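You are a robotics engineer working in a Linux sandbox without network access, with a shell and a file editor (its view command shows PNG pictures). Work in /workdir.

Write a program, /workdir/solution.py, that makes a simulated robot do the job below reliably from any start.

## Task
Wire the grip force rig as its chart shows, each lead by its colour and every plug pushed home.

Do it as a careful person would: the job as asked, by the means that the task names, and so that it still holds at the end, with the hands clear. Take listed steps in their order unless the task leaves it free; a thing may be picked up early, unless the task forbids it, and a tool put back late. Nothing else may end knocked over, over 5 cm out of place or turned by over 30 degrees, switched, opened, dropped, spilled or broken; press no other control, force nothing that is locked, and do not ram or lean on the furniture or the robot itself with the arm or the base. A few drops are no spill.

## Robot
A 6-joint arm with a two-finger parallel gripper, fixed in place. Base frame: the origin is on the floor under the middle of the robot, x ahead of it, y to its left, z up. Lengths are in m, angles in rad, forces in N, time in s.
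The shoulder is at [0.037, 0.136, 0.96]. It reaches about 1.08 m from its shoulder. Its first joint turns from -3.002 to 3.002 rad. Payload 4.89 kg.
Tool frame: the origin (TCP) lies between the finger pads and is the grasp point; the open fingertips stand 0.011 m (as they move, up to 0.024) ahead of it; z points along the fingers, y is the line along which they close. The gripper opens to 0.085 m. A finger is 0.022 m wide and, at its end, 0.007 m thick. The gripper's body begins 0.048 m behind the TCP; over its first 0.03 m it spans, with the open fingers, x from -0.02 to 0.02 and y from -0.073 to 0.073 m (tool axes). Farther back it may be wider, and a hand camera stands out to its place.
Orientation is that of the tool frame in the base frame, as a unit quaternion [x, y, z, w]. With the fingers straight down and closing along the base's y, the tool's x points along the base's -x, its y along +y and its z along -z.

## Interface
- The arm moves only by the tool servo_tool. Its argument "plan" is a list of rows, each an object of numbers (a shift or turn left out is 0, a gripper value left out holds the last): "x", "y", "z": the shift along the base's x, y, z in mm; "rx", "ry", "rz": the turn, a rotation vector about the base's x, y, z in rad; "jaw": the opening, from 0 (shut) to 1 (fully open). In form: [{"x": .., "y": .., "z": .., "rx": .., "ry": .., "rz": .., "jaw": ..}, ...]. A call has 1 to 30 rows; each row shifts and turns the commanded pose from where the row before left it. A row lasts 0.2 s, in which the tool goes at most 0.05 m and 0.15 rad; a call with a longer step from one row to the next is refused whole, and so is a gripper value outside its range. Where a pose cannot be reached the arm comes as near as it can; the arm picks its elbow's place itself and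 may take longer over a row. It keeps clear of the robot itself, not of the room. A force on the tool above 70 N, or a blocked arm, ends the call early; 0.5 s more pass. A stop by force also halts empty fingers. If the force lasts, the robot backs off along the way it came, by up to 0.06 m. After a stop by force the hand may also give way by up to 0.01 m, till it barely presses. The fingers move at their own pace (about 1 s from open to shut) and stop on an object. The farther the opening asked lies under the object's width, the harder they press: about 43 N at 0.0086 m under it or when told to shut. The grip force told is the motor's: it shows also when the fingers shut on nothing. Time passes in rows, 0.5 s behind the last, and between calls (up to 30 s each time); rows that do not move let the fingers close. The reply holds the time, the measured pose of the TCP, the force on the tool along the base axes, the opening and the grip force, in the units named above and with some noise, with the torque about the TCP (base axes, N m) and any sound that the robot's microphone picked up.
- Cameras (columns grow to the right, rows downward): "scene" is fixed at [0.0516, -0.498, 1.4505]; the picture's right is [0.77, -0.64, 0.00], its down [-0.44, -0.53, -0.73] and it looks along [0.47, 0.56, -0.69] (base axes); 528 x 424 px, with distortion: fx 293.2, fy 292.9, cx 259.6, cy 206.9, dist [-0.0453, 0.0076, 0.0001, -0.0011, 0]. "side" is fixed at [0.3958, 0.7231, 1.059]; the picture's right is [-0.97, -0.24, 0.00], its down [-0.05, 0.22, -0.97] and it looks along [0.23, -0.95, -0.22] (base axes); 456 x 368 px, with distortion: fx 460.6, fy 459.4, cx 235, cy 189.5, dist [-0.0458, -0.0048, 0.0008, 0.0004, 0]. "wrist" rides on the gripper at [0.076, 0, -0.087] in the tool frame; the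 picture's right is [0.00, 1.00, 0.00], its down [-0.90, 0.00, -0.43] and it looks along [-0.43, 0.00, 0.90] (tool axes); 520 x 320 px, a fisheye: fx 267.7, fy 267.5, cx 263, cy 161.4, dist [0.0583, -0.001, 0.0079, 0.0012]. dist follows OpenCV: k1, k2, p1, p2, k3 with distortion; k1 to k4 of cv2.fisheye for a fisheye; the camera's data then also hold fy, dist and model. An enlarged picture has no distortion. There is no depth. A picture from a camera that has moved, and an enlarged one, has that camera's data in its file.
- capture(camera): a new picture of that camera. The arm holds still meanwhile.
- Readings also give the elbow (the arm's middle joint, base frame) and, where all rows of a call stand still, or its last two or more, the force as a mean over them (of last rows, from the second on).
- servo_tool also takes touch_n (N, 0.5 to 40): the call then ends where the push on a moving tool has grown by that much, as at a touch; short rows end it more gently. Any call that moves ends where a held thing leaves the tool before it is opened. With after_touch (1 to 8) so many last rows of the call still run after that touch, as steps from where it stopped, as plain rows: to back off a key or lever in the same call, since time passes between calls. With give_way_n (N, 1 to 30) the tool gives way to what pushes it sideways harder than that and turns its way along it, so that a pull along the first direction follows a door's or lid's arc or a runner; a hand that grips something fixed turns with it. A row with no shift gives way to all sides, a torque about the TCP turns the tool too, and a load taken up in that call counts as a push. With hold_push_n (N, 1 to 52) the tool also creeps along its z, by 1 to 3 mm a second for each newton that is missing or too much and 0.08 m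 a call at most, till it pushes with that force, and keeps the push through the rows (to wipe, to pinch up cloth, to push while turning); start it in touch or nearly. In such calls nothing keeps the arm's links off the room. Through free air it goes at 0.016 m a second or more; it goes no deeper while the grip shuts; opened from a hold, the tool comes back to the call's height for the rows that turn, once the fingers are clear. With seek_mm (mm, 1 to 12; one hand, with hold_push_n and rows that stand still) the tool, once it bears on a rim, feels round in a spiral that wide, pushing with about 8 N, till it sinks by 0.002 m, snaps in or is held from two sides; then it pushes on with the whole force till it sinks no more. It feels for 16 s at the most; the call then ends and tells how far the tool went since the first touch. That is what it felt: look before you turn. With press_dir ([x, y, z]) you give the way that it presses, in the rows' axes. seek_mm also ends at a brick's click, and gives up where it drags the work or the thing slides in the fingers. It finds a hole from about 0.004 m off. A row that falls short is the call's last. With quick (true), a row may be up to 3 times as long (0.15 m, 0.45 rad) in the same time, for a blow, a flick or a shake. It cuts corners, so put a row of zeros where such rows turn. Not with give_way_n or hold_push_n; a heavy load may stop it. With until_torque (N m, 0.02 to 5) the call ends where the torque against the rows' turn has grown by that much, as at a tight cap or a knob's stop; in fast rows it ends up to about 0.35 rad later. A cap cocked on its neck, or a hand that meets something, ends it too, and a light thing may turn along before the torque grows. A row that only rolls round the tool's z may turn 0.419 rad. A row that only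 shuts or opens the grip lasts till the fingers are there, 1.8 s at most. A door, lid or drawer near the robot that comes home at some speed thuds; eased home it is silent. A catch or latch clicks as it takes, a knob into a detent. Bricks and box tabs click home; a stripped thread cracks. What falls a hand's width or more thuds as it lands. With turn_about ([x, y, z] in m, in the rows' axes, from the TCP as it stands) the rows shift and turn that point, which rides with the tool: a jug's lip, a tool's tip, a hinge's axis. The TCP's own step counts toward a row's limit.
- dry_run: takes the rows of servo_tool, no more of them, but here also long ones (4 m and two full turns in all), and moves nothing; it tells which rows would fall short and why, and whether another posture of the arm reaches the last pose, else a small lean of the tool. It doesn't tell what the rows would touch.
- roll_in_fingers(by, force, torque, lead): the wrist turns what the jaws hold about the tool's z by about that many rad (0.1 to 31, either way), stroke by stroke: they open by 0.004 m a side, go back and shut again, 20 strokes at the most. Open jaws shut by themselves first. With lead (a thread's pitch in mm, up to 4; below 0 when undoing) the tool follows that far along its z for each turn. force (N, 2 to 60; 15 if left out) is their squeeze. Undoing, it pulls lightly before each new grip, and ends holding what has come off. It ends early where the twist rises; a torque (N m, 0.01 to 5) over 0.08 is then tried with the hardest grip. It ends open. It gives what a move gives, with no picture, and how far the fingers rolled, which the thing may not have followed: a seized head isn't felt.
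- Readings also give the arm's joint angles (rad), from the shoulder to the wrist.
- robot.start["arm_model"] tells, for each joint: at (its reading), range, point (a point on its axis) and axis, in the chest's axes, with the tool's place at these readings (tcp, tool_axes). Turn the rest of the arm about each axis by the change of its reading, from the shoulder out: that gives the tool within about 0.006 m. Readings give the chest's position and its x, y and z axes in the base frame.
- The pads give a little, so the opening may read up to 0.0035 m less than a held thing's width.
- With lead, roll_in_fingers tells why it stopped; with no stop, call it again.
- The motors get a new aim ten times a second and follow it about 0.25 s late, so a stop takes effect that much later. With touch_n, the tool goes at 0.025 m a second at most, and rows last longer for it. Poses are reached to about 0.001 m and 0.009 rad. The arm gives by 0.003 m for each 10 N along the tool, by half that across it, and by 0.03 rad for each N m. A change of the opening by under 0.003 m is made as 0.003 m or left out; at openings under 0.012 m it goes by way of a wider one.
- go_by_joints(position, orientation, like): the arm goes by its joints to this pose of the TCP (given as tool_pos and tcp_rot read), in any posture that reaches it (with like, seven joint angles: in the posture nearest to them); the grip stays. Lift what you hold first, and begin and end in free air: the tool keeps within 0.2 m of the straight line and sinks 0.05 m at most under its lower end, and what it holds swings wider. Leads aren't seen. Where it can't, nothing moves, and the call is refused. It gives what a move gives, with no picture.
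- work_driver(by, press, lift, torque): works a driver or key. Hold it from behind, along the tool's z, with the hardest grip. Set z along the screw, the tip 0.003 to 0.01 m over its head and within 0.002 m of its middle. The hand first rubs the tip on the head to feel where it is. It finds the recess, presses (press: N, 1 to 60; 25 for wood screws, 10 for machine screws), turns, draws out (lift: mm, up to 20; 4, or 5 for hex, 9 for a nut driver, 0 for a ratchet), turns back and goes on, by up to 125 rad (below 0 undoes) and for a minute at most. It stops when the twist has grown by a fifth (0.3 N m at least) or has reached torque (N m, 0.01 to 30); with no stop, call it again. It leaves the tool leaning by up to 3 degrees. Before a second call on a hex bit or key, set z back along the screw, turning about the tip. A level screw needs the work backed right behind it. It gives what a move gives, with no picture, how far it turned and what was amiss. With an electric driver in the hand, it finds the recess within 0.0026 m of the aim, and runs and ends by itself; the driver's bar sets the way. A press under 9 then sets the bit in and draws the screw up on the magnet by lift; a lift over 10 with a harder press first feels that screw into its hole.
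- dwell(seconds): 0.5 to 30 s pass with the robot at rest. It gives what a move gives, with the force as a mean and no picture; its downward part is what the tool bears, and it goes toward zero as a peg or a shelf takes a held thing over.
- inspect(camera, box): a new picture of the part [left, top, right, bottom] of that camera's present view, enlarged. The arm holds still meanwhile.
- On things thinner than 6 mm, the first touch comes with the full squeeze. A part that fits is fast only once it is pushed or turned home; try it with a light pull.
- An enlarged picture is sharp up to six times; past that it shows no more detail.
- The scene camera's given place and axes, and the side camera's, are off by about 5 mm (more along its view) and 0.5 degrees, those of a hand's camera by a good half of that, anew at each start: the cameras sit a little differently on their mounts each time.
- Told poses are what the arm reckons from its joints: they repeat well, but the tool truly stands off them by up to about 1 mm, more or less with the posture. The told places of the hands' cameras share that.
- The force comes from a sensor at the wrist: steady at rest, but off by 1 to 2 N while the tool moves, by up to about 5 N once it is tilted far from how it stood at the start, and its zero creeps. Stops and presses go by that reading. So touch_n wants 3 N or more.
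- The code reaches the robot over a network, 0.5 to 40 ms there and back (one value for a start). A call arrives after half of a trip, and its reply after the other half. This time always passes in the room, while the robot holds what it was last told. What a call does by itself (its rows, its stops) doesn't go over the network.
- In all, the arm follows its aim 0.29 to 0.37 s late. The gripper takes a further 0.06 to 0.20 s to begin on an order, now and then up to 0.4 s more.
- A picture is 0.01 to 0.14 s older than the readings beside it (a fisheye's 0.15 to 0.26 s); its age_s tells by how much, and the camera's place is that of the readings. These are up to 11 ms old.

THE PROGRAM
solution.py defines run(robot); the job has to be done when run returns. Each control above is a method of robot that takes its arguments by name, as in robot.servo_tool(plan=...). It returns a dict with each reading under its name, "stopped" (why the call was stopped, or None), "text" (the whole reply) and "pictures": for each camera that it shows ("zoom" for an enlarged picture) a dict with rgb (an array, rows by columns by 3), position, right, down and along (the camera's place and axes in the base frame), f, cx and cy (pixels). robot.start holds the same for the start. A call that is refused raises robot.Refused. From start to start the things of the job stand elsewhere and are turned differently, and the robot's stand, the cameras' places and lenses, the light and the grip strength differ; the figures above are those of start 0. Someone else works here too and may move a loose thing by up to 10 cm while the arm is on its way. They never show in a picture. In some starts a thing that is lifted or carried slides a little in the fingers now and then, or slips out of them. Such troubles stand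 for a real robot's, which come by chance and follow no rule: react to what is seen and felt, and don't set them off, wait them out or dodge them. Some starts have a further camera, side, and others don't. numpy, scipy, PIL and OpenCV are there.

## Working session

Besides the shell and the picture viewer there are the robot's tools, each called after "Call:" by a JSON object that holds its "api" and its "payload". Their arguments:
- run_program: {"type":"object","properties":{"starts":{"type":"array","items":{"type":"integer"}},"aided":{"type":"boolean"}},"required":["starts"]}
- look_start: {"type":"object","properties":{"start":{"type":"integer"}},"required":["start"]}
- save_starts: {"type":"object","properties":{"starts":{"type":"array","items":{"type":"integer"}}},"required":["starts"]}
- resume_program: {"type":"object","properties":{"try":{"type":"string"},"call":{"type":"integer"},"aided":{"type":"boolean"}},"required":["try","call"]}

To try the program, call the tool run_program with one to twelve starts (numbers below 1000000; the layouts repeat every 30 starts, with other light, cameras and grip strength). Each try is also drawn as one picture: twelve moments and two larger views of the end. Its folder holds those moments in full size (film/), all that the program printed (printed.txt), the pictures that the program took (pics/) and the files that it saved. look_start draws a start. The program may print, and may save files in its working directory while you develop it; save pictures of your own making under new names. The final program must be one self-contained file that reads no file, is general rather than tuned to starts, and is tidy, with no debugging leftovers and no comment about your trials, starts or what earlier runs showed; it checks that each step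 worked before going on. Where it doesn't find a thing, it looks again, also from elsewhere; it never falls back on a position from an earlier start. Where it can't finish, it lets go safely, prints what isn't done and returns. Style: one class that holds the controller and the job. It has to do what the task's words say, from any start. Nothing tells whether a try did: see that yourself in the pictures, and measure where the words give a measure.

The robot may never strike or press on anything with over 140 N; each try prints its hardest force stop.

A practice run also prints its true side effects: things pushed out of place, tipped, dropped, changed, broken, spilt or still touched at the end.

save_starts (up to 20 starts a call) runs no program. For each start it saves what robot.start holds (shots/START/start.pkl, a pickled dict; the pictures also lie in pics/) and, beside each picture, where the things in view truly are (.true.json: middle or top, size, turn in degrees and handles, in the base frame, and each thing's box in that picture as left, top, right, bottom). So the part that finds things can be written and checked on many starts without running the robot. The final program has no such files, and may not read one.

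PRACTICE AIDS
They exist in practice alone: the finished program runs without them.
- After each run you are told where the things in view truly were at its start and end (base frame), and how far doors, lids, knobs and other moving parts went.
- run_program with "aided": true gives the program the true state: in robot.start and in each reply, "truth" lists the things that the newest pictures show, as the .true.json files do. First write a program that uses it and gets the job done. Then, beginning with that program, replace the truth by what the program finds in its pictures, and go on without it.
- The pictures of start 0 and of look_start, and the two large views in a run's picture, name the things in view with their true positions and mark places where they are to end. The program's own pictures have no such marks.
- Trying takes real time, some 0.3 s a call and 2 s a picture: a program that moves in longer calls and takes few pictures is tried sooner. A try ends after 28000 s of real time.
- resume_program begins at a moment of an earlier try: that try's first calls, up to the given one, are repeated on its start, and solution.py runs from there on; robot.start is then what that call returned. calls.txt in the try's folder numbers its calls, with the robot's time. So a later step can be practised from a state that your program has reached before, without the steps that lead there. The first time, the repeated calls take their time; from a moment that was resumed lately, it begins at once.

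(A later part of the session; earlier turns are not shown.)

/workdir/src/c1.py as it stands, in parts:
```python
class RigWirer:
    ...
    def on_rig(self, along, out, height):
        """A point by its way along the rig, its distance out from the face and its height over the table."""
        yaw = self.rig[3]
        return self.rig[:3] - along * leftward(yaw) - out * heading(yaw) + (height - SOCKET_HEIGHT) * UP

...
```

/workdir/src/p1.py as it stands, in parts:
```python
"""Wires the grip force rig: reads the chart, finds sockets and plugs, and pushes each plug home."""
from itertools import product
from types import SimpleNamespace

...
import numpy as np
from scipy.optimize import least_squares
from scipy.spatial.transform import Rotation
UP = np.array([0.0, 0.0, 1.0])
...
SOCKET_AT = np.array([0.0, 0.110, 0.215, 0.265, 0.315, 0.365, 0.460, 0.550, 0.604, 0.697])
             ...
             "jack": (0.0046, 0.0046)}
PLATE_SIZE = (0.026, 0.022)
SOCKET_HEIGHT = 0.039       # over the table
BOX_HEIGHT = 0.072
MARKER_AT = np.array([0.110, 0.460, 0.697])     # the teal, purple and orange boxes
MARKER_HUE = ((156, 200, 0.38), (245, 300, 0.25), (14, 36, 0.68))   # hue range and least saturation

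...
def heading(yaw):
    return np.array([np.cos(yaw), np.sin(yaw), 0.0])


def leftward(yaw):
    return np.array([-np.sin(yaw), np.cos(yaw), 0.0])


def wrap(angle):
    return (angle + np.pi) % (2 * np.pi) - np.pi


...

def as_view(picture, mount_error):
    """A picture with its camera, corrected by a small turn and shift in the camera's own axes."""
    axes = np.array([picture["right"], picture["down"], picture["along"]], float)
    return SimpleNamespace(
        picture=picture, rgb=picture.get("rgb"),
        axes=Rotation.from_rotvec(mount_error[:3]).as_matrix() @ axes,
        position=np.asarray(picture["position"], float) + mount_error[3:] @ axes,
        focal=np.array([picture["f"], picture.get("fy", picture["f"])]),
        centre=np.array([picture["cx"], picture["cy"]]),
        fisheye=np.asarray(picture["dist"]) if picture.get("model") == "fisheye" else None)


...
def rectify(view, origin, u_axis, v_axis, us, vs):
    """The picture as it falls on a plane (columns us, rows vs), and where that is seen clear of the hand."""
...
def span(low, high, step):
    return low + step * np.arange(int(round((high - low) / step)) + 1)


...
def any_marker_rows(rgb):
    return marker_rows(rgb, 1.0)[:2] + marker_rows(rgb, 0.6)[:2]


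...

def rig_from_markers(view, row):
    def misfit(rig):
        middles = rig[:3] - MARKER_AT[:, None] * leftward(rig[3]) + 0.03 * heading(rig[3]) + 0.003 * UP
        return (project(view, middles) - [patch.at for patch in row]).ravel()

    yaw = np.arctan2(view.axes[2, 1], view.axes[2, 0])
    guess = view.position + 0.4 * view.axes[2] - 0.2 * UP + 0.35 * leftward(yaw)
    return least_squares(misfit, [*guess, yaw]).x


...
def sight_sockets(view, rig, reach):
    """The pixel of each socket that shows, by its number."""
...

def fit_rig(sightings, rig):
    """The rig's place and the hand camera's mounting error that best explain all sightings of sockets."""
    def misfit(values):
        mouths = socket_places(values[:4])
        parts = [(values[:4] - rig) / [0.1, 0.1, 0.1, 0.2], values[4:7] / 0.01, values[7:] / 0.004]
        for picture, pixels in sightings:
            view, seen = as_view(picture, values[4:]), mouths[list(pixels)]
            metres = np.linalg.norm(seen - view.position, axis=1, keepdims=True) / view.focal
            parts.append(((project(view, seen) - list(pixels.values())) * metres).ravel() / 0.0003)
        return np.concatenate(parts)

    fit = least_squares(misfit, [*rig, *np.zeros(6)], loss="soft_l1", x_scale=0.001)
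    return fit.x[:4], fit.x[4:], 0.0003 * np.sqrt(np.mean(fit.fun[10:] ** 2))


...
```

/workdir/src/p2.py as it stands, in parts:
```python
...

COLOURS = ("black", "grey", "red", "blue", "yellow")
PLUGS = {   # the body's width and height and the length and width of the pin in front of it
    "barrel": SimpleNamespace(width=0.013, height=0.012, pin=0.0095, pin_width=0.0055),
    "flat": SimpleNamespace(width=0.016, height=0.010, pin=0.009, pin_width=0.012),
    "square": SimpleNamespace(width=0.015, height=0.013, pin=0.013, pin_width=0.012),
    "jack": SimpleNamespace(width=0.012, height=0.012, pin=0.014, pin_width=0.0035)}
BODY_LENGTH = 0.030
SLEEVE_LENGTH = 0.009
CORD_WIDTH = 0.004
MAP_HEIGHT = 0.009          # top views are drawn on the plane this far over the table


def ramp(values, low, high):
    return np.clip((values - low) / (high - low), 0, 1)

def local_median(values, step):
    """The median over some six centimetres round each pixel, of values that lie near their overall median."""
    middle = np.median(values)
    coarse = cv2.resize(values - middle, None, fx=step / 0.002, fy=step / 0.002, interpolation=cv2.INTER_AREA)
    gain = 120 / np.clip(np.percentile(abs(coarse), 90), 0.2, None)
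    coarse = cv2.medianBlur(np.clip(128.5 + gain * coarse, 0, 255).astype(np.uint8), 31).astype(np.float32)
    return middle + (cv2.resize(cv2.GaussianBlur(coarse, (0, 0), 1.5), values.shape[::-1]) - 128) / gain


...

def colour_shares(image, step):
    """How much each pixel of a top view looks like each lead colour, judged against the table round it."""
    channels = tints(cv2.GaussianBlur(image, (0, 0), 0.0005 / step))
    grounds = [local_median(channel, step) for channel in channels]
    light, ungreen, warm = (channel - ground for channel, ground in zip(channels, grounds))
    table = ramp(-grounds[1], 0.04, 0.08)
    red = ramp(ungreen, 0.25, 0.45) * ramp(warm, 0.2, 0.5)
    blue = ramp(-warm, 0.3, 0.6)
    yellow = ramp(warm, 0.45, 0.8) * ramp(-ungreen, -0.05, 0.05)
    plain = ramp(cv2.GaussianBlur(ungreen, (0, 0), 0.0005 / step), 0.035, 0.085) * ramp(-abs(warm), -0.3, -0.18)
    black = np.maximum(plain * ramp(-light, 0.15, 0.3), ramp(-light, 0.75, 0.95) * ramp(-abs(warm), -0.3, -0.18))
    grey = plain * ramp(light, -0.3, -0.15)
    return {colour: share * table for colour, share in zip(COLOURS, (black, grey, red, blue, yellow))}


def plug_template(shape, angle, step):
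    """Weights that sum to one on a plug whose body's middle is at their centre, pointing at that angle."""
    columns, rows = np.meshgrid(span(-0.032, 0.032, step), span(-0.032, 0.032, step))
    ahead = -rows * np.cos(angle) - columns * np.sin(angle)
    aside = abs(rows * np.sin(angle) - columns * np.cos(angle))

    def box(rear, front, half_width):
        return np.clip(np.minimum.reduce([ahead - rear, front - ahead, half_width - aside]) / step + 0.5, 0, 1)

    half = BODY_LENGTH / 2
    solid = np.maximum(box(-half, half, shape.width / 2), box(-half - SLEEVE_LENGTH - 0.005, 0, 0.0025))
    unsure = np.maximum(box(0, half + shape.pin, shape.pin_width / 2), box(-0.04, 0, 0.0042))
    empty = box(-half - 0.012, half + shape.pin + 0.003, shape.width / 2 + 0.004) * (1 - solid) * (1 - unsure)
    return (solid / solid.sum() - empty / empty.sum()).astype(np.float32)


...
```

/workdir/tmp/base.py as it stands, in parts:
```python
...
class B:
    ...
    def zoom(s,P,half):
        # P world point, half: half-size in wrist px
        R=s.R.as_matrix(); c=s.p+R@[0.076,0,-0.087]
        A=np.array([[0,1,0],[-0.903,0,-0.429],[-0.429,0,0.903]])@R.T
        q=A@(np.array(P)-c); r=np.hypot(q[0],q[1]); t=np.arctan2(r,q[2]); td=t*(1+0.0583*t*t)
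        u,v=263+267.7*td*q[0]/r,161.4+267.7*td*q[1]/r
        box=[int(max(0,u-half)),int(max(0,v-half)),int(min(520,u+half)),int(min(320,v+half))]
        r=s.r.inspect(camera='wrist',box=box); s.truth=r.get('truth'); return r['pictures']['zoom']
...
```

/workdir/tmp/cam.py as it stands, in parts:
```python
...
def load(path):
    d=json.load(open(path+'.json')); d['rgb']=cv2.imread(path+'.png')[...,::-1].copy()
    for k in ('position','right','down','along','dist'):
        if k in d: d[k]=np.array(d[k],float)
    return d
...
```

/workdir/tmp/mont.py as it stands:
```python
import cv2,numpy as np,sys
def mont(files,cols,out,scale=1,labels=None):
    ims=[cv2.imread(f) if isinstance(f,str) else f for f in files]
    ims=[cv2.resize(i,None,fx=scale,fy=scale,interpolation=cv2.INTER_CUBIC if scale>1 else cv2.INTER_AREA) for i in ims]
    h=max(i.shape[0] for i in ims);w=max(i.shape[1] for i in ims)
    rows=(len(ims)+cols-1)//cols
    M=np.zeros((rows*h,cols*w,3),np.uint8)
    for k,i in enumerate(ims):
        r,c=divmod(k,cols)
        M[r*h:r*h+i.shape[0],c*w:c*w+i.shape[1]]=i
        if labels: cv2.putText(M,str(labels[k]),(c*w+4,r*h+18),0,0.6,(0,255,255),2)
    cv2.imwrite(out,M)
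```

View /workdir/tmp/a.png

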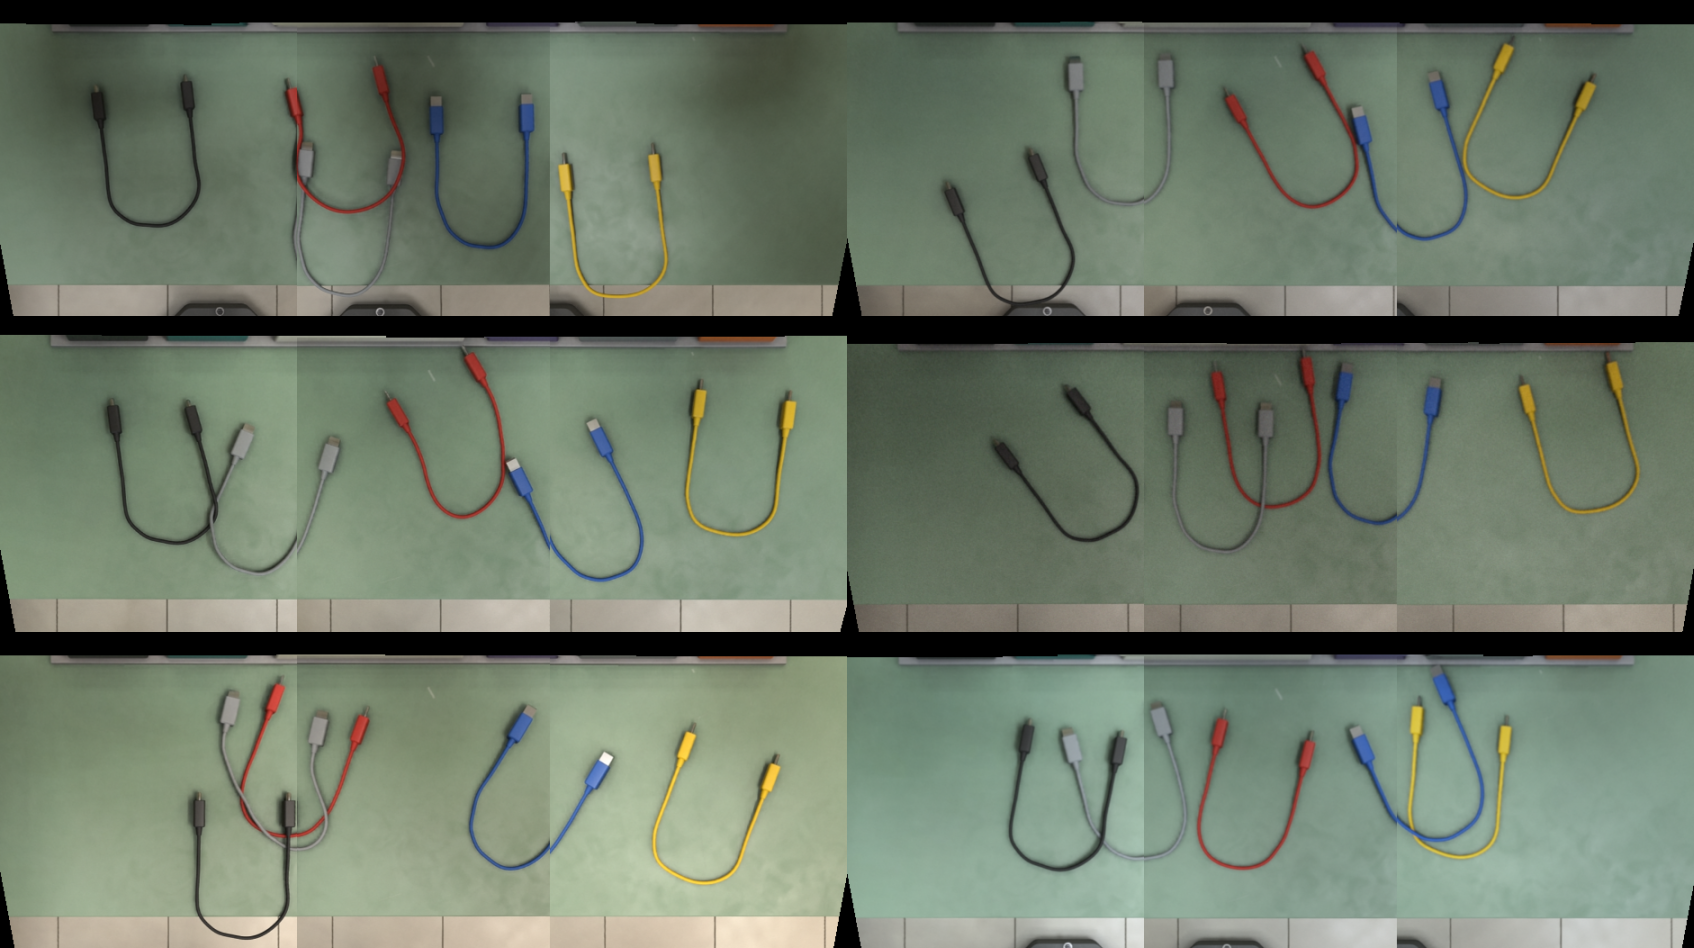

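```bash
cd /workdir && ls runs/007_start0/pics | tail -24 | tr '\n' ' '; python - <<'E'
import sys,pickle;sys.path.insert(0,'tmp')
from mont import *
import glob
f=sorted(glob.glob('runs/006_start0/pics/*zoom.png'))[-6:]
print(f,[cv2.imread(x).shape for x in f])
mont(f,3,'tmp/a.png',0.75)
S=pickle.load(open('shots/0/start.pkl','rb'))
print([k for k in S]); print([(j['range'],round(j['at'],2)) for j in S['arm_model']['joints']] if 'joints' in S['arm_model'] else S['arm_model'])
E
cat tmp/base.py; tail -30 runs/007_start0/printed.txt | cut -c1-400
```

```text
043_zoom.json 043_zoom.png 045_zoom.json 045_zoom.png 109_zoom.json 109_zoom.png 120_zoom.json 120_zoom.png ['runs/006_start0/pics/027_zoom.png', 'runs/006_start0/pics/029_zoom.png', 'runs/006_start0/pics/031_zoom.png', 'runs/006_start0/pics/038_zoom.png', 'runs/006_start0/pics/040_zoom.png', 'runs/006_start0/pics/042_zoom.png'] [(520, 520, 3), (520, 520, 3), (520, 520, 3), (520, 520, 3), (520, 520, 3), (520, 520, 3)]
['stopped', 'text', 'time_s', 'tool_pos', 'tcp_rot', 'wrist_force', 'moment', 'grip_width', 'grasp_force', 'joint angles', 'elbow', 'chest position', 'chest axes', 'pictures', 'arm_model']
{'at': [0.16511, -0.30508, 0.0, 2.09701, 1.79123, 1.57097, 0.16528], 'range': [[-2.96706, 2.96706], [-1.65806, 1.95477], [0.0, 0.0], [0.03491, 2.86234], [-1.15192, 4.76475], [-2.96706, 2.96706], [-3.05433, 3.05433]], 'point': [[0.06, 0.0, 0.0], [0.0373, 0.1361, 0.0], [0.0373, 0.1361, 0.0], [-0.0671, -0.0141, 0.4054], [0.3102, 0.0488, 0.3194], [0.2893, 0.1741, 0.3194], [0.3879, 0.1905, 0.2193]], 'axis': [[0.0, 0.0, 1.0], [-0.1644, 0.9864, 0.0], [0.0, 0.0, 0.0], [-0.1644, 0.9864, 0.0], [0.1644, -0.9864, 0.0], [-0.9864, -0.1644, 0.0007], [-0.0007, -0.0003, -1.0]], 'slides': [False, False, False, False, False, False, False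], 'tcp': [0.3878, 0.1904, 0.0773], 'tool_axes': [[-1.0, 0.0001, 0.0007], [0.0001, 1.0, -0.0003], [-0.0007, -0.0003, -1.0]]}
import numpy as np, cv2, pickle
from scipy.spatial.transform import Rotation as Rot
np.set_printoptions(precision=4,suppress=True,linewidth=160)
DOWN=Rot.from_quat([0,1,0,0])
def ori(yaw=0,pitch=0):
    # pitch>0: fingers point toward +heading
    return Rot.from_euler('z',yaw)*Rot.from_euler('y',-pitch)*DOWN
class B:
    def __init__(s,robot):
        s.r=robot; s.last=robot.start
        s.p=np.array(robot.start['tool_pos'],float); s.R=Rot.from_quat(robot.start['tcp_rot'])
    def go(s,p,R=None,jaw=None,step=0.04,hold=0,**kw):
        R=R or s.R
        p=np.array(p,float)
        d=p-s.p; rv=(R*s.R.inv()).as_rotvec()
        n=max(1,int(np.ceil(max(np.linalg.norm(d)/step,np.linalg.norm(rv)/0.12))))
        row=dict(x=d[0]*1000/n,y=d[1]*1000/n,z=d[2]*1000/n,rx=rv[0]/n,ry=rv[1]/n,rz=rv[2]/n)
        if jaw is not None: row['jaw']=jaw
        rows=[row]*n+[dict(x=0)]*hold
        while rows:
            s.last=s.r.servo_tool(plan=rows[:30],**kw); rows=rows[30:]
        s.p=p; s.R=R
        return s.last
    def cam(s):
        s.pic=s.r.capture(camera='wrist')['pictures']['wrist']; return s.pic
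    def zoom(s,P,half):
        # P world point, half: half-size in wrist px
        R=s.R.as_matrix(); c=s.p+R@[0.076,0,-0.087]
        A=np.array([[0,1,0],[-0.903,0,-0.429],[-0.429,0,0.903]])@R.T
        q=A@(np.array(P)-c); r=np.hypot(q[0],q[1]); t=np.arctan2(r,q[2]); td=t*(1+0.0583*t*t)
        u,v=263+267.7*td*q[0]/r,161.4+267.7*td*q[1]/r
        box=[int(max(0,u-half)),int(max(0,v-half)),int(min(520,u+half)),int(min(320,v+half))]
        r=s.r.inspect(camera='wrist',box=box); s.truth=r.get('truth'); return r['pictures']['zoom']
    def say(s,t='',r=None):
        r=r or s.last
        e=(Rot.from_quat(r['tcp_rot'])*s.R.inv()).as_rotvec()
        extra=[l for l in r['text'].split('\n') if not l.startswith(('time_s','tool_pos','tcp_rot','wrist_force','moment','grip_width','grasp_force','joint','elbow','chest'))]
        print(t,r['time_s'],np.array(r['tool_pos']),e.round(3),'F',r['wrist_force'],'M',r['moment'],r['grip_width'],r['grasp_force'],r['stopped'],extra)
    def sync(s):
        s.p=np.array(s.last['tool_pos'],float)
def things(t): return t['things'] if isinstance(t,dict) else t
2,0 52.8 [0.7348 0.2172 0.8008] [-0.002  0.002  0.002] F [-1.5, 0.4, -0.9] M [-0.07, -0.1, 0.01] 0.0129 42.8 True []
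1.5,0 57.9 [0.735  0.2165 0.8   ] [-0.002  0.002  0.   ] F [-0.6, -0.5, -0.3] M [0.04, -0.03, 0.01] 0.0129 42.5 True []
1,0 63.0 [0.735  0.216  0.8007] [-0.002  0.002  0.   ] F [-0.9, 0.4, -0.8] M [-0.1, -0.04, 0.0] 0.0129 42.7 True []
-2.5,0 68.0 [0.7348 0.2129 0.8004] [-0.002  0.002  0.002] F [-0.7, 0.4, -0.9] M [-0.03, -0.01, 0.01] 0.0129 42.9 True []
-2,0 73.1 [0.7347 0.2129 0.8005] [-0.002  0.002  0.002] F [-1.0, 0.4, -0.7] M [-0.02, -0.09, 0.02] 0.0129 42.7 True []
-1.5,0 78.2 [0.7359 0.2149 0.7995] [0.    0.004 0.004] F [0.8, 2.3, -2.9] M [0.06, -0.02, 0.07] 0.0129 42.5 True []
0,2.5 83.4 [0.7346 0.2138 0.8037] [-0.002  0.002  0.002] F [-1.3, -0.1, -0.2] M [0.01, -0.1, -0.01] 0.0129 42.7 True []
0,1.5 88.6 [0.736  0.215  0.8009] [-0.002  0.004  0.   ] F [1.0, -0.4, -4.0] M [-0.05, 0.0, -0.01] 0.0129 42.5 True []
0,-2.5 94.5 [0.738  0.2149 0.7993] [-0.002  0.     0.002] F [0.1, 0.0, -1.1] M [0.0, -0.16, 0.0] 0.0129 43.0 True []
0,-1.5 99.6 [0.7348 0.215  0.7993] [-0.004  0.     0.   ] F [0.0, -0.8, 0.6] M [-0.09, -0.13, -0.03] 0.0129 43.1 True []
0,0 105.1 [0.7373 0.2151 0.7996] [-0.004  0.    -0.002] F [1.5, -2.1, -1.8] M [-0.04, -0.04, -0.07] 0.0129 42.8 True []
push 106.4 [0.7374 0.2152 0.7997] [-0.006  0.006 -0.002] F [-1.6, -2.7, -1.9] M [-0.05, 0.02, -0.08] 0.0129 42.6 None ['mean force: [-1.51, -2.71, -1.94]']
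push 107.7 [0.7384 0.2152 0.7998] [-0.004  0.008  0.   ] F [-5.2, -1.9, 0.8] M [-0.07, 0.08, -0.06] 0.0129 42.9 None ['mean force: [-5.07, -1.93, 0.6]']
push 108.9 [0.7389 0.2152 0.7999] [-0.004  0.008  0.   ] F [-6.5, -1.9, -0.6] M [-0.04, 0.12, -0.06] 0.0129 42.7 None ['mean force: [-6.41, -2.01, -0.71]']
push 110.2 [0.7404 0.2152 0.7999] [-0.004  0.008  0.   ] F [-9.7, -3.0, 1.6] M [0.03, 0.08, -0.06] 0.0129 43.1 None ['mean force: [-9.51, -2.72, 1.6]']
push 111.5 [0.7416 0.2149 0.7996] [-0.004  0.008  0.   ] F [-9.6, -2.2, 1.6] M [-0.09, 0.06, -0.05] 0.0129 42.8 None ['mean force: [-9.7, -2.3, 1.34]']
push 112.7 [0.743  0.2151 0.7996] [-0.004  0.012  0.   ] F [-9.6, -1.9, -0.5] M [-0.15, 0.12, -0.06] 0.0129 42.9 None ['mean force: [-9.58, -2.07, -0.36]', 'heard: snap']
push 114.0 [0.7442 0.2151 0.7996] [-0.004  0.012  0.   ] F [-10.2, -2.0, -0.1] M [-0.14, 0.08, -0.05] 0.0129 42.9 None ['mean force: [-10.02, -2.08, -0.14]']
push 115.3 [0.7443 0.2151 0.7996] [-0.006  0.012  0.   ] F [-13.6, -2.4, 0.9] M [-0.13, 0.07, -0.03] 0.0129 43.0 None ['mean force: [-13.54, -2.35, 0.84]']
push 116.5 [0.7443 0.2151 0.7996] [-0.004  0.016  0.   ] F [-17.4, -2.9, 2.1] M [-0.14, 0.13, -0.04] 0.0129 43.2 None ['mean force: [-17.62, -2.9, 1.95]']
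push 117.8 [0.7444 0.2151 0.7997] [-0.004  0.018  0.   ] F [-22.4, -3.6, 5.0] M [-0.16, 0.13, -0.05] 0.0129 43.3 None ['mean force: [-22.45, -3.63, 5.01]']
[{'name': 'black plug', 'centre': [0.75, 0.215, 0.779], 'size': [0.013, 0.012, 0.048], 'yaw': -90.0, 'tilt': 87, 'foot_top_z': [0.772, 0.786]}, {'name': 'black plug', 'centre': [0.69, 0.128, 0.746], 'size': [0.013, 0.012, 0.048], 'yaw': -95.0, 'tilt': 90, 'foot_top_z': [0.74, 0.752]}]
pull 119.1 [0.7443 0.2151 0.7996] [-0.004  0.016  0.   ] F [-17.9, -2.9, 4.1] M [-0.15, 0.14, -0.04] 0.0129 43.1 None ['mean force: [-18.72, -3.07, 4.14]']
pull 120.4 [0.7443 0.2151 0.7995] [-0.006  0.012  0.   ] F [-14.3, -2.2, 2.7] M [-0.17, 0.09, -0.04] 0.0129 42.9 None ['mean force: [-14.5, -2.38, 2.86]']
pull 121.7 [0.7443 0.2151 0.7995] [-0.004  0.01   0.   ] F [-9.3, -1.6, -0.3] M [-0.14, 0.07, -0.04] 0.0129 42.8 None ['mean force: [-9.85, -1.66, 0.04]']
pull 122.9 [0.7442 0.2151 0.7995] [-0.006  0.008 -0.002] F [-7.2, -2.7, -0.6] M [-0.18, 0.05, -0.07] 0.0129 42.8 None ['mean force: [-7.27, -2.75, -0.83]']
pull 124.2 [0.7442 0.2151 0.7994] [-0.006  0.006 -0.002] F [-2.6, -2.2, -2.0] M [-0.14, -0.02, -0.06] 0.0129 42.5 None ['mean force: [-2.76, -2.18, -1.95]']
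pull 125.5 [0.7441 0.2151 0.7993] [-0.004  0.002  0.   ] F [1.8, -1.7, -3.2] M [-0.12, -0.12, -0.04] 0.0129 42.8 None ['mean force: [2.02, -1.58, -3.15]']
pull 126.7 [0.744  0.2151 0.7992] [-0.004 -0.002  0.   ] F [6.4, -0.9, -4.2] M [-0.1, -0.17, -0.03] 0.0129 43.3 None ['mean force: [6.52, -0.87, -4.11]']
[{'name': 'black plug', 'centre': [0.75, 0.215, 0.779], 'size': [0.013, 0.012, 0.048], 'yaw': -90.0, 'tilt': 88, 'foot_top_z': [0.772, 0.785]}, {'name': 'black plug', 'centre': [0.69, 0.128, 0.746], 'size': [0.013, 0.012, 0.048], 'yaw': -95.0, 'tilt': 90, 'foot_top_z': [0.74, 0.752]}]
```

View /workdir/tmp/a.png

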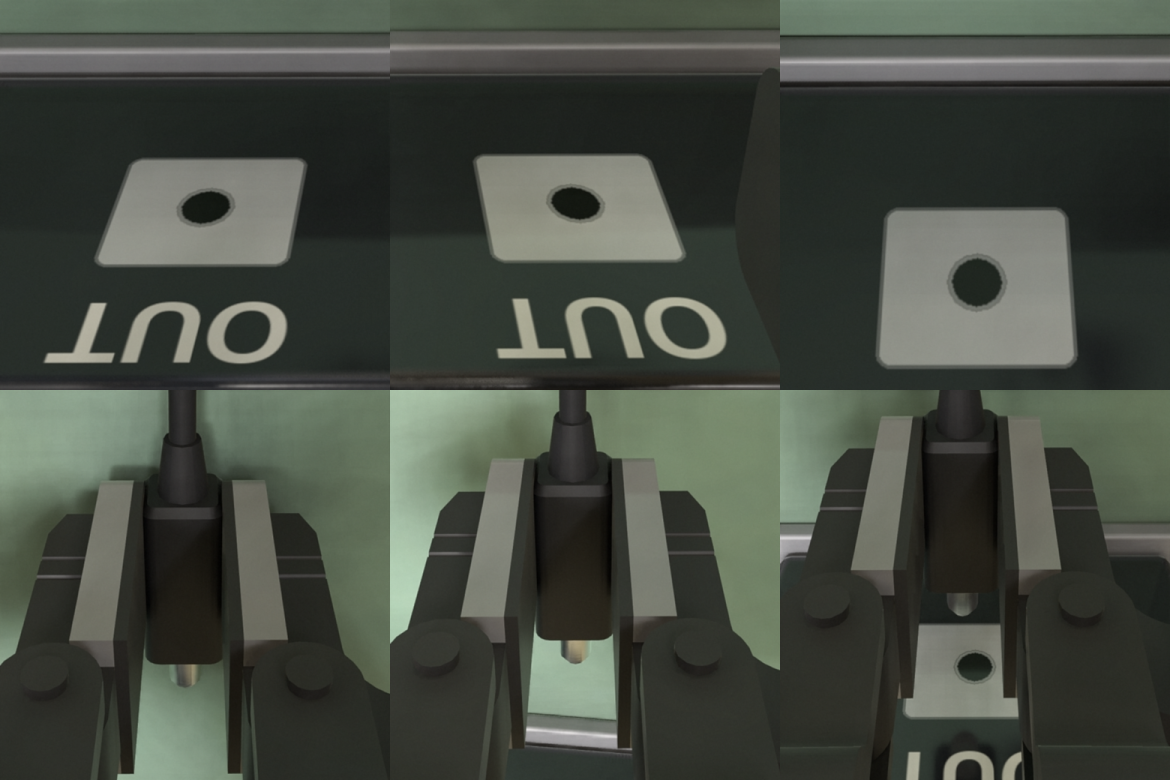

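```bash
cd /workdir && python - <<'E'
import re
p1=open('src/p1.py').read()
p1=p1.replace("from itertools import product\n","from functools import lru_cache\nfrom itertools import product\n")
p1=p1.replace("from scipy.optimize import least_squares","from scipy.ndimage import map_coordinates\nfrom scipy.optimize import least_squares")
p1=p1.replace("PLATE_SIZE = (0.026, 0.022)\n","")
p1=p1.replace("BOX_HEIGHT = 0.072\n","BOX_HEIGHT = 0.072\nRAIL_OUT = 0.009            # the rail under the boxes stands out this far\n")
p1=p1.replace('''def fit_rig(sightings, rig):
    """The rig's place and the hand camera's mounting error that best explain all sightings of sockets."""''','''def fit_rig(sightings, rig, height_doubt=0.1):
    """The rig's place and the hand camera's mounting error that best explain all sightings of sockets."""''')
p1=p1.replace("[0.1, 0.1, 0.1, 0.2]","[0.1, 0.1, height_doubt, 0.2]")
p1=p1.replace('''def rig_from_markers''','''def on_rig(rig, spot, height):
    """The points at that height over the table, for spots given along the rig and out from its face."""
    spot = np.asarray(spot, float)
    return (rig[:3] - spot[..., :1] * leftward(rig[3]) - spot[..., 1:] * heading(rig[3])
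            + (height - SOCKET_HEIGHT) * UP)


def spot_of(rig, points):
    return (rig[:3] - points) @ np.array([leftward(rig[3]), heading(rig[3])]).T


def rig_from_markers''')
open('src/p1.py','w').write(p1)
p2=open('src/p2.py').read()
p2=p2[:p2.index("def plug_template")]
p2=p2.replace('''COLOURS = (''','''# A spot is a place on the table, along the rig and out from its face; an angle is 0 toward the rig, leftward positive.

COLOURS = (''').replace("table\n\n# A spot","table\n# A spot")
p2+='''def spots_round(spot, angle, ahead, left):
    """The spots that lie so far ahead and to the left of a spot, for something that points at that angle."""
    ahead, left = np.broadcast_arrays(ahead, left)
    return spot + np.stack([left * -np.cos(angle) - ahead * np.sin(angle),
                            left * np.sin(angle) - ahead * np.cos(angle)], axis=-1)


def sample(top, layer, spots):
    """A layer of a top view at those spots; nought outside it."""
    cells = (np.asarray(spots) - top.corner) / top.step
    return map_coordinates(layer, [cells[..., 1], cells[..., 0]], order=1)


def top_view(views, rig, low, high, step, seated):
    """The leads on the table between two spots, each part as the view from most nearly above shows it."""
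    alongs, outs = span(low[0], high[0], step), span(max(low[1], 0.0), high[1], step)
    spots = np.stack(np.meshgrid(alongs, outs), axis=-1)
    top = SimpleNamespace(corner=spots[0, 0], step=step, spots=spots, seen=np.zeros(spots.shape[:2], np.float32),
                          shares={colour: np.zeros(spots.shape[:2], np.float32) for colour in COLOURS})
    nearest = np.full(spots.shape[:2], np.inf)
    for view in views:
        image, inside, clear = rectify(view, on_rig(rig, (0, 0), MAP_HEIGHT), -leftward(rig[3]), -heading(rig[3]),
                                       alongs, outs)
        inside &= clear | view.hand_open
        if not inside.any():
            continue
        image[~inside] = np.median(image[inside], axis=0)
        eye = spot_of(rig, view.position)
        drop = view.position[2] - on_rig(rig, eye, MAP_HEIGHT)[2]
        at_sockets = eye + (spots - eye) * (1 - (SOCKET_HEIGHT - MAP_HEIGHT) / drop)
        for socket in seated:
            inside &= (abs(at_sockets[..., 0] - SOCKET_AT[socket]) > 0.012) | (at_sockets[..., 1] > 0.036)
        distance = np.where(inside, np.linalg.norm(spots - eye, axis=-1), np.inf)
        better = distance < nearest
        nearest[better] = distance[better]
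        for colour, share in colour_shares(image, step).items():
            top.shares[colour][better] = share[better]
    top.seen[np.isfinite(nearest)] = 1
    top.clutter = np.maximum.reduce(list(top.shares.values()))
    return top


@lru_cache(maxsize=None)
def plug_template(kind, degrees, step):
    """Weights that sum to one on a plug whose body's middle is at their centre, pointing at that angle."""
    shape, angle = PLUGS[kind], np.radians(degrees)
    columns, rows = np.meshgrid(span(-0.034, 0.034, step), span(-0.034, 0.034, step))
    ahead = -rows * np.cos(angle) - columns * np.sin(angle)
    aside = abs(rows * np.sin(angle) - columns * np.cos(angle))

    def box(rear, front, half_width):
        return np.clip(np.minimum.reduce([ahead - rear, front - ahead, half_width - aside]) / step + 0.5, 0, 1)

    half = BODY_LENGTH / 2
    solid = np.maximum(box(-half, half, shape.width / 2), box(-half - SLEEVE_LENGTH - 0.005, 0, 0.0025))
    unsure = np.maximum(box(0, half + shape.pin, shape.pin_width / 2), box(-0.04, 0, 0.0042))
    empty = box(-half - 0.012, half + shape.pin + 0.003, shape.width / 2 + 0.004) * (1 - solid) * (1 - unsure)
    return (solid / solid.sum() - empty / empty.sum()).astype(np.float32)


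def find_plugs(top, colour, kind, degrees=range(-180, 180, 4)):
    """The places where a plug of that colour and kind shows in a top view, the likeliest first."""
    share, reach = top.shares[colour], int(round(0.009 / top.step))
    margin = reach + len(plug_template(kind, 0, top.step)) // 2
    padded = np.pad(share, margin)
    bulk = cv2.GaussianBlur(share, (0, 0), 0.004 / top.step, borderType=cv2.BORDER_CONSTANT)
    found = []
    for _ in range(10):
        row, column = np.unravel_index(bulk.argmax(), bulk.shape)
        if bulk[row, column] < 0.5:
            break
        cv2.circle(bulk, (int(column), int(row)), int(0.016 / top.step), 0.0, -1)
        crop = padded[row:row + 2 * margin + 1, column:column + 2 * margin + 1]
        scores = np.array([cv2.matchTemplate(crop, plug_template(kind, turn, top.step), cv2.TM_CCORR)
                           for turn in degrees])
        turn, down, right = np.unravel_index(scores.argmax(), scores.shape)
        found.append(SimpleNamespace(colour=colour, kind=kind, score=scores.max(), angle=np.radians(degrees[turn]),
                                     spot=top.spots[row, column] + top.step * (np.array([right, down]) - reach)))
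    plugs = []
    for plug in sorted(found, key=lambda plug: -plug.score):
        if plug.score > 0.5 and all(np.linalg.norm(plug.spot - other.spot) > 0.014 for other in plugs):
            plugs.append(plug)
    return plugs
'''
open('src/p2.py','w').write(p2)
p1=open('src/p1.py').read()
p1=p1.replace('''def as_view(picture, mount_error):''','''def as_view(picture, mount_error, hand_open=False):''').replace('''rgb=picture.get("rgb"),''','''rgb=picture.get("rgb"), hand_open=hand_open,''')
open('src/p1.py','w').write(p1)
E
cat src/p1.py src/p2.py > tmp/lib.py
cat > tmp/t4.py <<'E'
import sys,glob,pickle,time;sys.path.insert(0,'tmp')
from lib import *
K=dict(zip(COLOURS,'barrel flat jack square jack'.split()))
for s in (0,3,10,11,12,14):
    D=pickle.load(open(f'runs/009_start{s}/data.pkl','rb')); rig=D['rig'].copy(); t0=time.time()
    rig[2]=0.779
    rig,err,m=fit_rig(D['sight'],rig,0.0002)
    top=top_view([as_view(p,err) for p in D['V']],rig,(-0.12,0),(0.82,0.3),0.001,[]);L=[];t1=time.time()
    for c in COLOURS:
        B=find_plugs(top,c,K[c])
        for b in B[:2]:
            P=on_rig(rig,b.spot,0); T=min((t for t in D['T'] if t['name']==c+' plug'),key=lambda t:np.linalg.norm(t['centre'][:2]-P[:2]))
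            a=np.radians(T['yaw']+90); e=P-T['centre']+heading(a)*(PLUGS[K[c]].pin-0.009)/2
            L.append(f"{b.score:.2f}({e@heading(a)*1000:.0f},{e@leftward(a)*1000:.0f},{np.degrees(wrap(b.angle-a)):.0f})")
        if len(B)>2: L.append(f'[{B[2].score:.2f}]')
    print(s,rig.round(4),' '.join(L),round(t1-t0,1),round(time.time()-t1,1))
print([ (t['name'],t['centre'],t.get('size')) for t in D['T'] if 'plug' not in t['name'] and 'lead' not in t['name']][:8])
E
python tmp/t4.py
```

```text
0 [7.636e-01 2.156e-01 7.790e-01 3.000e-04] 0.91(1,-0,1) 0.91(-0,1,1) 0.81(1,1,2) 0.69(7,3,-6) [0.56] 0.92(0,1,2) 0.91(0,1,2) 0.94(-0,1,-1) 0.90(1,1,-1) 0.92(1,1,2) 0.90(1,-0,2) 0.8 11.8
3 [0.7639 0.1642 0.779  0.0014] 0.90(0,-0,2) 0.90(0,-0,2) 0.92(1,-1,2) 0.90(0,-1,2) [0.59] 0.93(1,0,-1) 0.91(1,-0,-1) 0.92(-1,-1,1) 0.91(0,-1,-2) 0.89(1,-0,1) 0.89(2,-0,1) 0.7 11.8
10 [0.8656 0.1163 0.7791 0.002 ] 0.92(3,2,0) 0.91(2,2,1) 0.93(2,1,1) 0.92(1,3,-1) [0.59] 0.92(3,0,1) 0.90(2,-0,-3) 0.93(3,-0,2) 0.91(1,-1,2) 0.89(3,2,-1) 0.83(3,2,-1) [0.51] 0.7 10.9
11 [0.8633 0.2164 0.7789 0.001 ] 0.90(1,2,-1) 0.88(1,1,-1) 0.91(1,1,1) 0.90(1,1,1) [0.57] 0.90(1,3,3) 0.90(-0,3,-1) 0.91(-1,2,1) 0.88(-0,2,1) 0.92(2,2,1) 0.87(1,2,-3) 0.6 11.9
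12 [ 9.161e-01  2.651e-01  7.790e-01 -5.000e-04] 0.90(1,1,0) 0.78(2,2,0) 0.93(1,-1,1) 0.92(2,1,1) [0.56] 0.92(1,1,0) 0.92(1,1,0) 0.94(1,1,-1) 0.90(0,0,-1) 0.93(1,1,1) 0.91(1,2,1) 0.6 10.3
14 [ 7.649e-01  2.158e-01  7.790e-01 -2.000e-04] 0.89(2,2,3) 0.86(1,2,-1) 0.91(2,-1,-2) 0.91(1,-0,-1) [0.54] 0.91(1,1,2) 0.90(1,1,-2) 0.93(-1,-0,1) 0.89(-0,1,1) 0.92(0,1,2) 0.90(1,1,1) 0.6 12.4
[]
```

```bash
cd /workdir && python - <<'E'
p2=open('src/p2.py').read()
p2=p2[:p2.index("@lru_cache")]
p2=p2.replace("MAP_HEIGHT = 0.009          # top views are drawn on the plane this far over the table\n","MAP_HEIGHT = 0.009          # top views are drawn on the plane this far over the table\nMAP_STEP = 0.001\nPLUG_ANGLES = np.radians(np.arange(-180, 180, 3))\n")
p2=p2.replace("def local_median(values, step):","def local_median(values):").replace("fx=step / 0.002, fy=step / 0.002","fx=0.5, fy=0.5")
p2=p2.replace("def colour_shares(image, step):","def colour_shares(image):").replace("0.0005 / step","0.5").replace("local_median(channel, step)","local_median(channel)")
p2=p2.replace("/ top.step","/ MAP_STEP").replace("def top_view(views, rig, low, high, step, seated):","def top_view(views, rig, low, high, seated):")
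p2=p2.replace("span(low[0], high[0], step), span(max(low[1], 0.0), high[1], step)","span(low[0], high[0], MAP_STEP), span(max(low[1], 0.0), high[1], MAP_STEP)").replace("step=step, ","").replace("colour_shares(image, step)","colour_shares(image)")
p2+='''@lru_cache(maxsize=None)
def plug_templates(kind):
    """For each angle, weights that sum to one on a plug whose body's middle is at their centre."""
    shape, angles = PLUGS[kind], PLUG_ANGLES[:, None, None]
    columns, rows = np.meshgrid(span(-0.034, 0.034, MAP_STEP), span(-0.034, 0.034, MAP_STEP))
    ahead = -rows * np.cos(angles) - columns * np.sin(angles)
    aside = abs(rows * np.sin(angles) - columns * np.cos(angles))

    def box(rear, front, half_width):
        return np.clip(np.minimum.reduce([ahead - rear, front - ahead, half_width - aside]) / MAP_STEP + 0.5, 0, 1)

    half = BODY_LENGTH / 2
    solid = np.maximum(box(-half, half, shape.width / 2), box(-half - SLEEVE_LENGTH - 0.005, 0, 0.0025))
    unsure = np.maximum(box(0, half + shape.pin, shape.pin_width / 2), box(-0.04, 0, 0.0042))
    empty = box(-half - 0.012, half + shape.pin + 0.003, shape.width / 2 + 0.004) * (1 - solid) * (1 - unsure)
    solid, empty = (part / part.sum(axis=(1, 2), keepdims=True) for part in (solid, empty))
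    return (solid - empty).astype(np.float32)


def find_plugs(top, colour, kind):
    """The places where a plug of that colour and kind shows in a top view, the likeliest first."""
    templates, reach = plug_templates(kind), 9
    size = templates.shape[1]
    windows = sliding_window_view(np.pad(top.shares[colour], reach + size // 2), (size, size))
    bulk = cv2.GaussianBlur(top.shares[colour], (0, 0), 4, borderType=cv2.BORDER_CONSTANT)
    found = []
    while bulk.max() > 0.5 and len(found) < 16:
        row, column = np.unravel_index(bulk.argmax(), bulk.shape)
        cv2.circle(bulk, (int(column), int(row)), 16, 0.0, -1)
        near = windows[row:row + 2 * reach + 1, column:column + 2 * reach + 1]
        scores = np.tensordot(near, templates, axes=([2, 3], [1, 2]))
        down, right, turn = np.unravel_index(scores.argmax(), scores.shape)
        found.append(SimpleNamespace(colour=colour, kind=kind, score=scores.max(), angle=PLUG_ANGLES[turn],
                                     spot=top.spots[row, column] + MAP_STEP * (np.array([right, down]) - reach)))
    plugs = []
    for plug in sorted(found, key=lambda plug: -plug.score):
        if plug.score > 0.5 and all(np.linalg.norm(plug.spot - other.spot) > 0.014 for other in plugs):
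            plugs.append(plug)
    return plugs
'''
open('src/p2.py','w').write(p2)
p1=open('src/p1.py').read()
p1=p1.replace("from scipy.ndimage","from numpy.lib.stride_tricks import sliding_window_view\nfrom scipy.ndimage")
open('src/p1.py','w').write(p1)
E
cat src/p1.py src/p2.py > tmp/lib.py; sed -i 's/(0.82,0.3),0.001,\[\]/(0.82,0.3),[]/; s/print(s,rig.round(4),/print(s,/' tmp/t4.py; python tmp/t4.py
python - <<'E'
import sys,glob;sys.path.insert(0,'/workdir/tmp')
from mont import *
f=sorted(glob.glob('/workdir/runs/009_start12/pics/*zoom.png'));print([(x[-12:],cv2.imread(x).shape) for x in f])
mont(f[6:12],3,'/workdir/tmp/a.png',0.8)
E
```

```text
0 0.91(1,-0,-1) 0.91(-0,1,-1) 0.81(1,1,0) 0.69(7,3,-6) [0.56] 0.92(0,1,1) 0.91(0,1,1) 0.94(-0,1,-1) 0.90(1,1,-1) 0.92(0,-0,0) 0.90(0,-1,0) 0.7 0.5
3 0.90(0,-0,-1) 0.90(0,-0,2) 0.93(1,-1,1) 0.90(0,-1,1) [0.59] 0.92(1,0,-2) 0.91(1,-0,1) 0.93(0,-1,0) 0.91(0,-1,-2) 0.89(1,-0,1) 0.89(2,-0,1) 0.5 0.2
10 0.92(3,2,-1) 0.90(2,2,2) 0.92(2,1,2) 0.92(1,3,-1) [0.59] 0.92(3,0,-1) 0.91(2,-0,-1) 0.94(3,-0,1) 0.91(1,-1,1) 0.89(3,2,-2) 0.83(3,2,-2) [0.51] 0.5 0.2
11 0.90(1,2,-1) 0.88(1,1,-1) 0.91(1,1,1) 0.90(1,1,1) [0.57] 0.91(2,2,0) 0.90(-0,3,0) 0.92(-2,2,0) 0.88(-0,2,3) 0.93(2,2,0) 0.87(1,2,-3) 0.5 0.2
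12 0.90(1,1,0) 0.78(2,2,0) 0.93(1,-1,1) 0.92(2,1,1) [0.56] 0.92(1,1,-1) 0.92(1,1,2) 0.93(1,1,-2) 0.90(0,0,1) 0.93(1,1,0) 0.91(1,2,0) 0.5 0.2
14 0.90(2,2,2) 0.86(1,2,-1) 0.92(2,-1,1) 0.91(1,1,1) [0.54] 0.91(1,1,2) 0.90(2,1,-1) 0.93(-1,-0,1) 0.89(1,0,-2) 0.92(0,1,0) 0.90(1,1,2) 0.5 0.2
[]
[('004_zoom.png', (520, 520, 3)), ('007_zoom.png', (520, 520, 3)), ('009_zoom.png', (520, 520, 3)), ('011_zoom.png', (520, 520, 3)), ('014_zoom.png', (520, 520, 3)), ('016_zoom.png', (520, 520, 3)), ('021_zoom.png', (520, 520, 3)), ('024_zoom.png', (520, 520, 3)), ('026_zoom.png', (520, 520, 3)), ('028_zoom.png', (520, 520, 3)), ('031_zoom.png', (520, 520, 3)), ('033_zoom.png', (520, 520, 3)), ('036_zoom.png', (520, 520, 3)), ('037_zoom.png', (520, 520, 3)), ('039_zoom.png', (520, 520, 3)), ('042_zoom.png', (520, 520, 3)), ('044_zoom.png', (520, 520, 3))]
```

View /workdir/tmp/a.png

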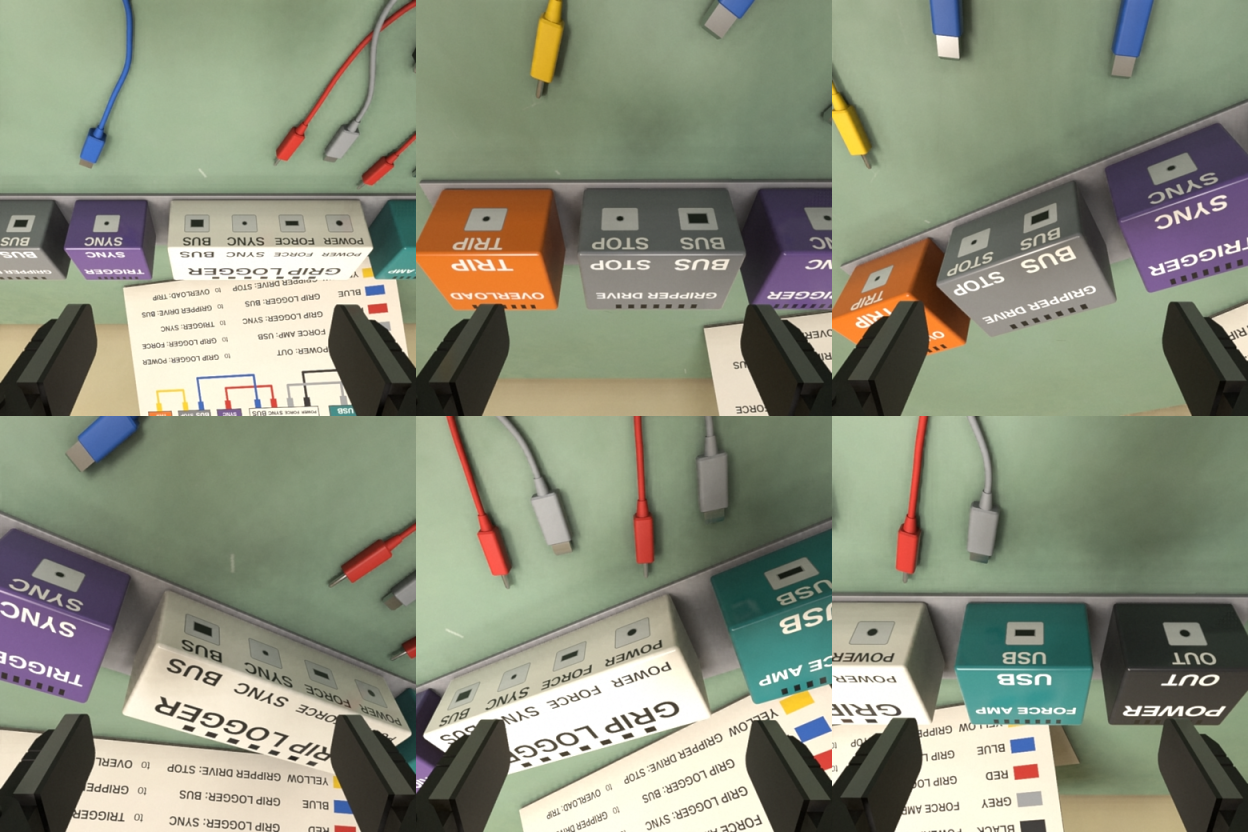

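```bash
cd /workdir && ls runs/009_start12/pics/*.png | head -3; python - <<'E'
import sys,glob;sys.path.insert(0,'/workdir/tmp')
from mont import *
from lib import *
f=sorted(glob.glob('/workdir/runs/009_start12/pics/*zoom.png'))
w=sorted(glob.glob('/workdir/runs/009_start12/pics/*wrist.png'));print(w)
ims=[]
for x in w[-2:]+f[0:2]+f[12:14]:
    im=cv2.imread(x); rows=any_marker_rows(im[...,::-1].copy()); print(len(rows))
    for r in rows[:1]:
        for p in r: cv2.circle(im,tuple(p.at.astype(int).tolist()),6,(0,0,255),2)
    ims.append(im)
mont(ims,3,'/workdir/tmp/a.png',0.8)
E
```

```text
runs/009_start12/pics/000_scene.png
runs/009_start12/pics/000_side.png
runs/009_start12/pics/000_wrist.png
['/workdir/runs/009_start12/pics/000_wrist.png', '/workdir/runs/009_start12/pics/002_wrist.png', '/workdir/runs/009_start12/pics/019_wrist.png']
2
2
2
0
2
2
```

View /workdir/tmp/a.png

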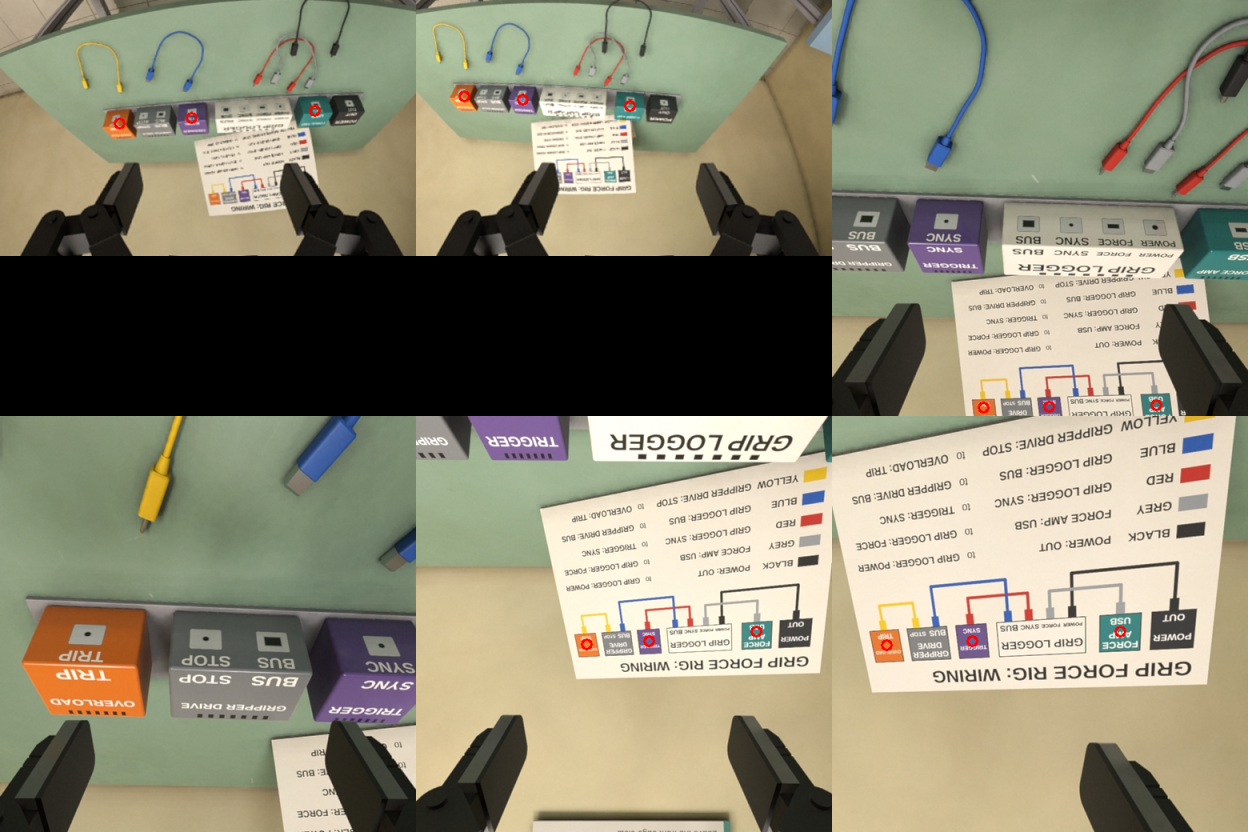

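```bash
cd /workdir && cat > tmp/t7.py <<'E'
import sys,glob,json;sys.path.insert(0,'/workdir/tmp')
from mont import *
from lib import *
def pic(f):
    d=json.load(open(f[:-4]+'.json')); d['rgb']=cv2.imread(f)[...,::-1].copy(); return d
f=sorted(glob.glob('/workdir/runs/009_start12/pics/*zoom.png'))
v=as_view(pic('runs/009_start12/pics/002_wrist.png'),np.zeros(6))
rig=rig_from_markers(v,any_marker_rows(v.rgb)[0]);print(rig)
for x in f[:6]:
    v=as_view(pic(x),np.zeros(6)); print(list(sight_sockets(v,rig,0.035)))
mont(['shots/12/pics/000_scene.png','shots/3/pics/000_scene.png',cv2.imread(f[12])[::-1,::-1][:200]],3,'tmp/a.png',1)
E
python tmp/t7.py
```

```text
[0.91077232 0.26218328 0.7819704  0.00638309]
[2, 3, 4, 5, 6, 7]
[6, 7, 8, 9]
[6, 7, 8]
[5, 6]
[1, 2]
[0, 1, 2]
```

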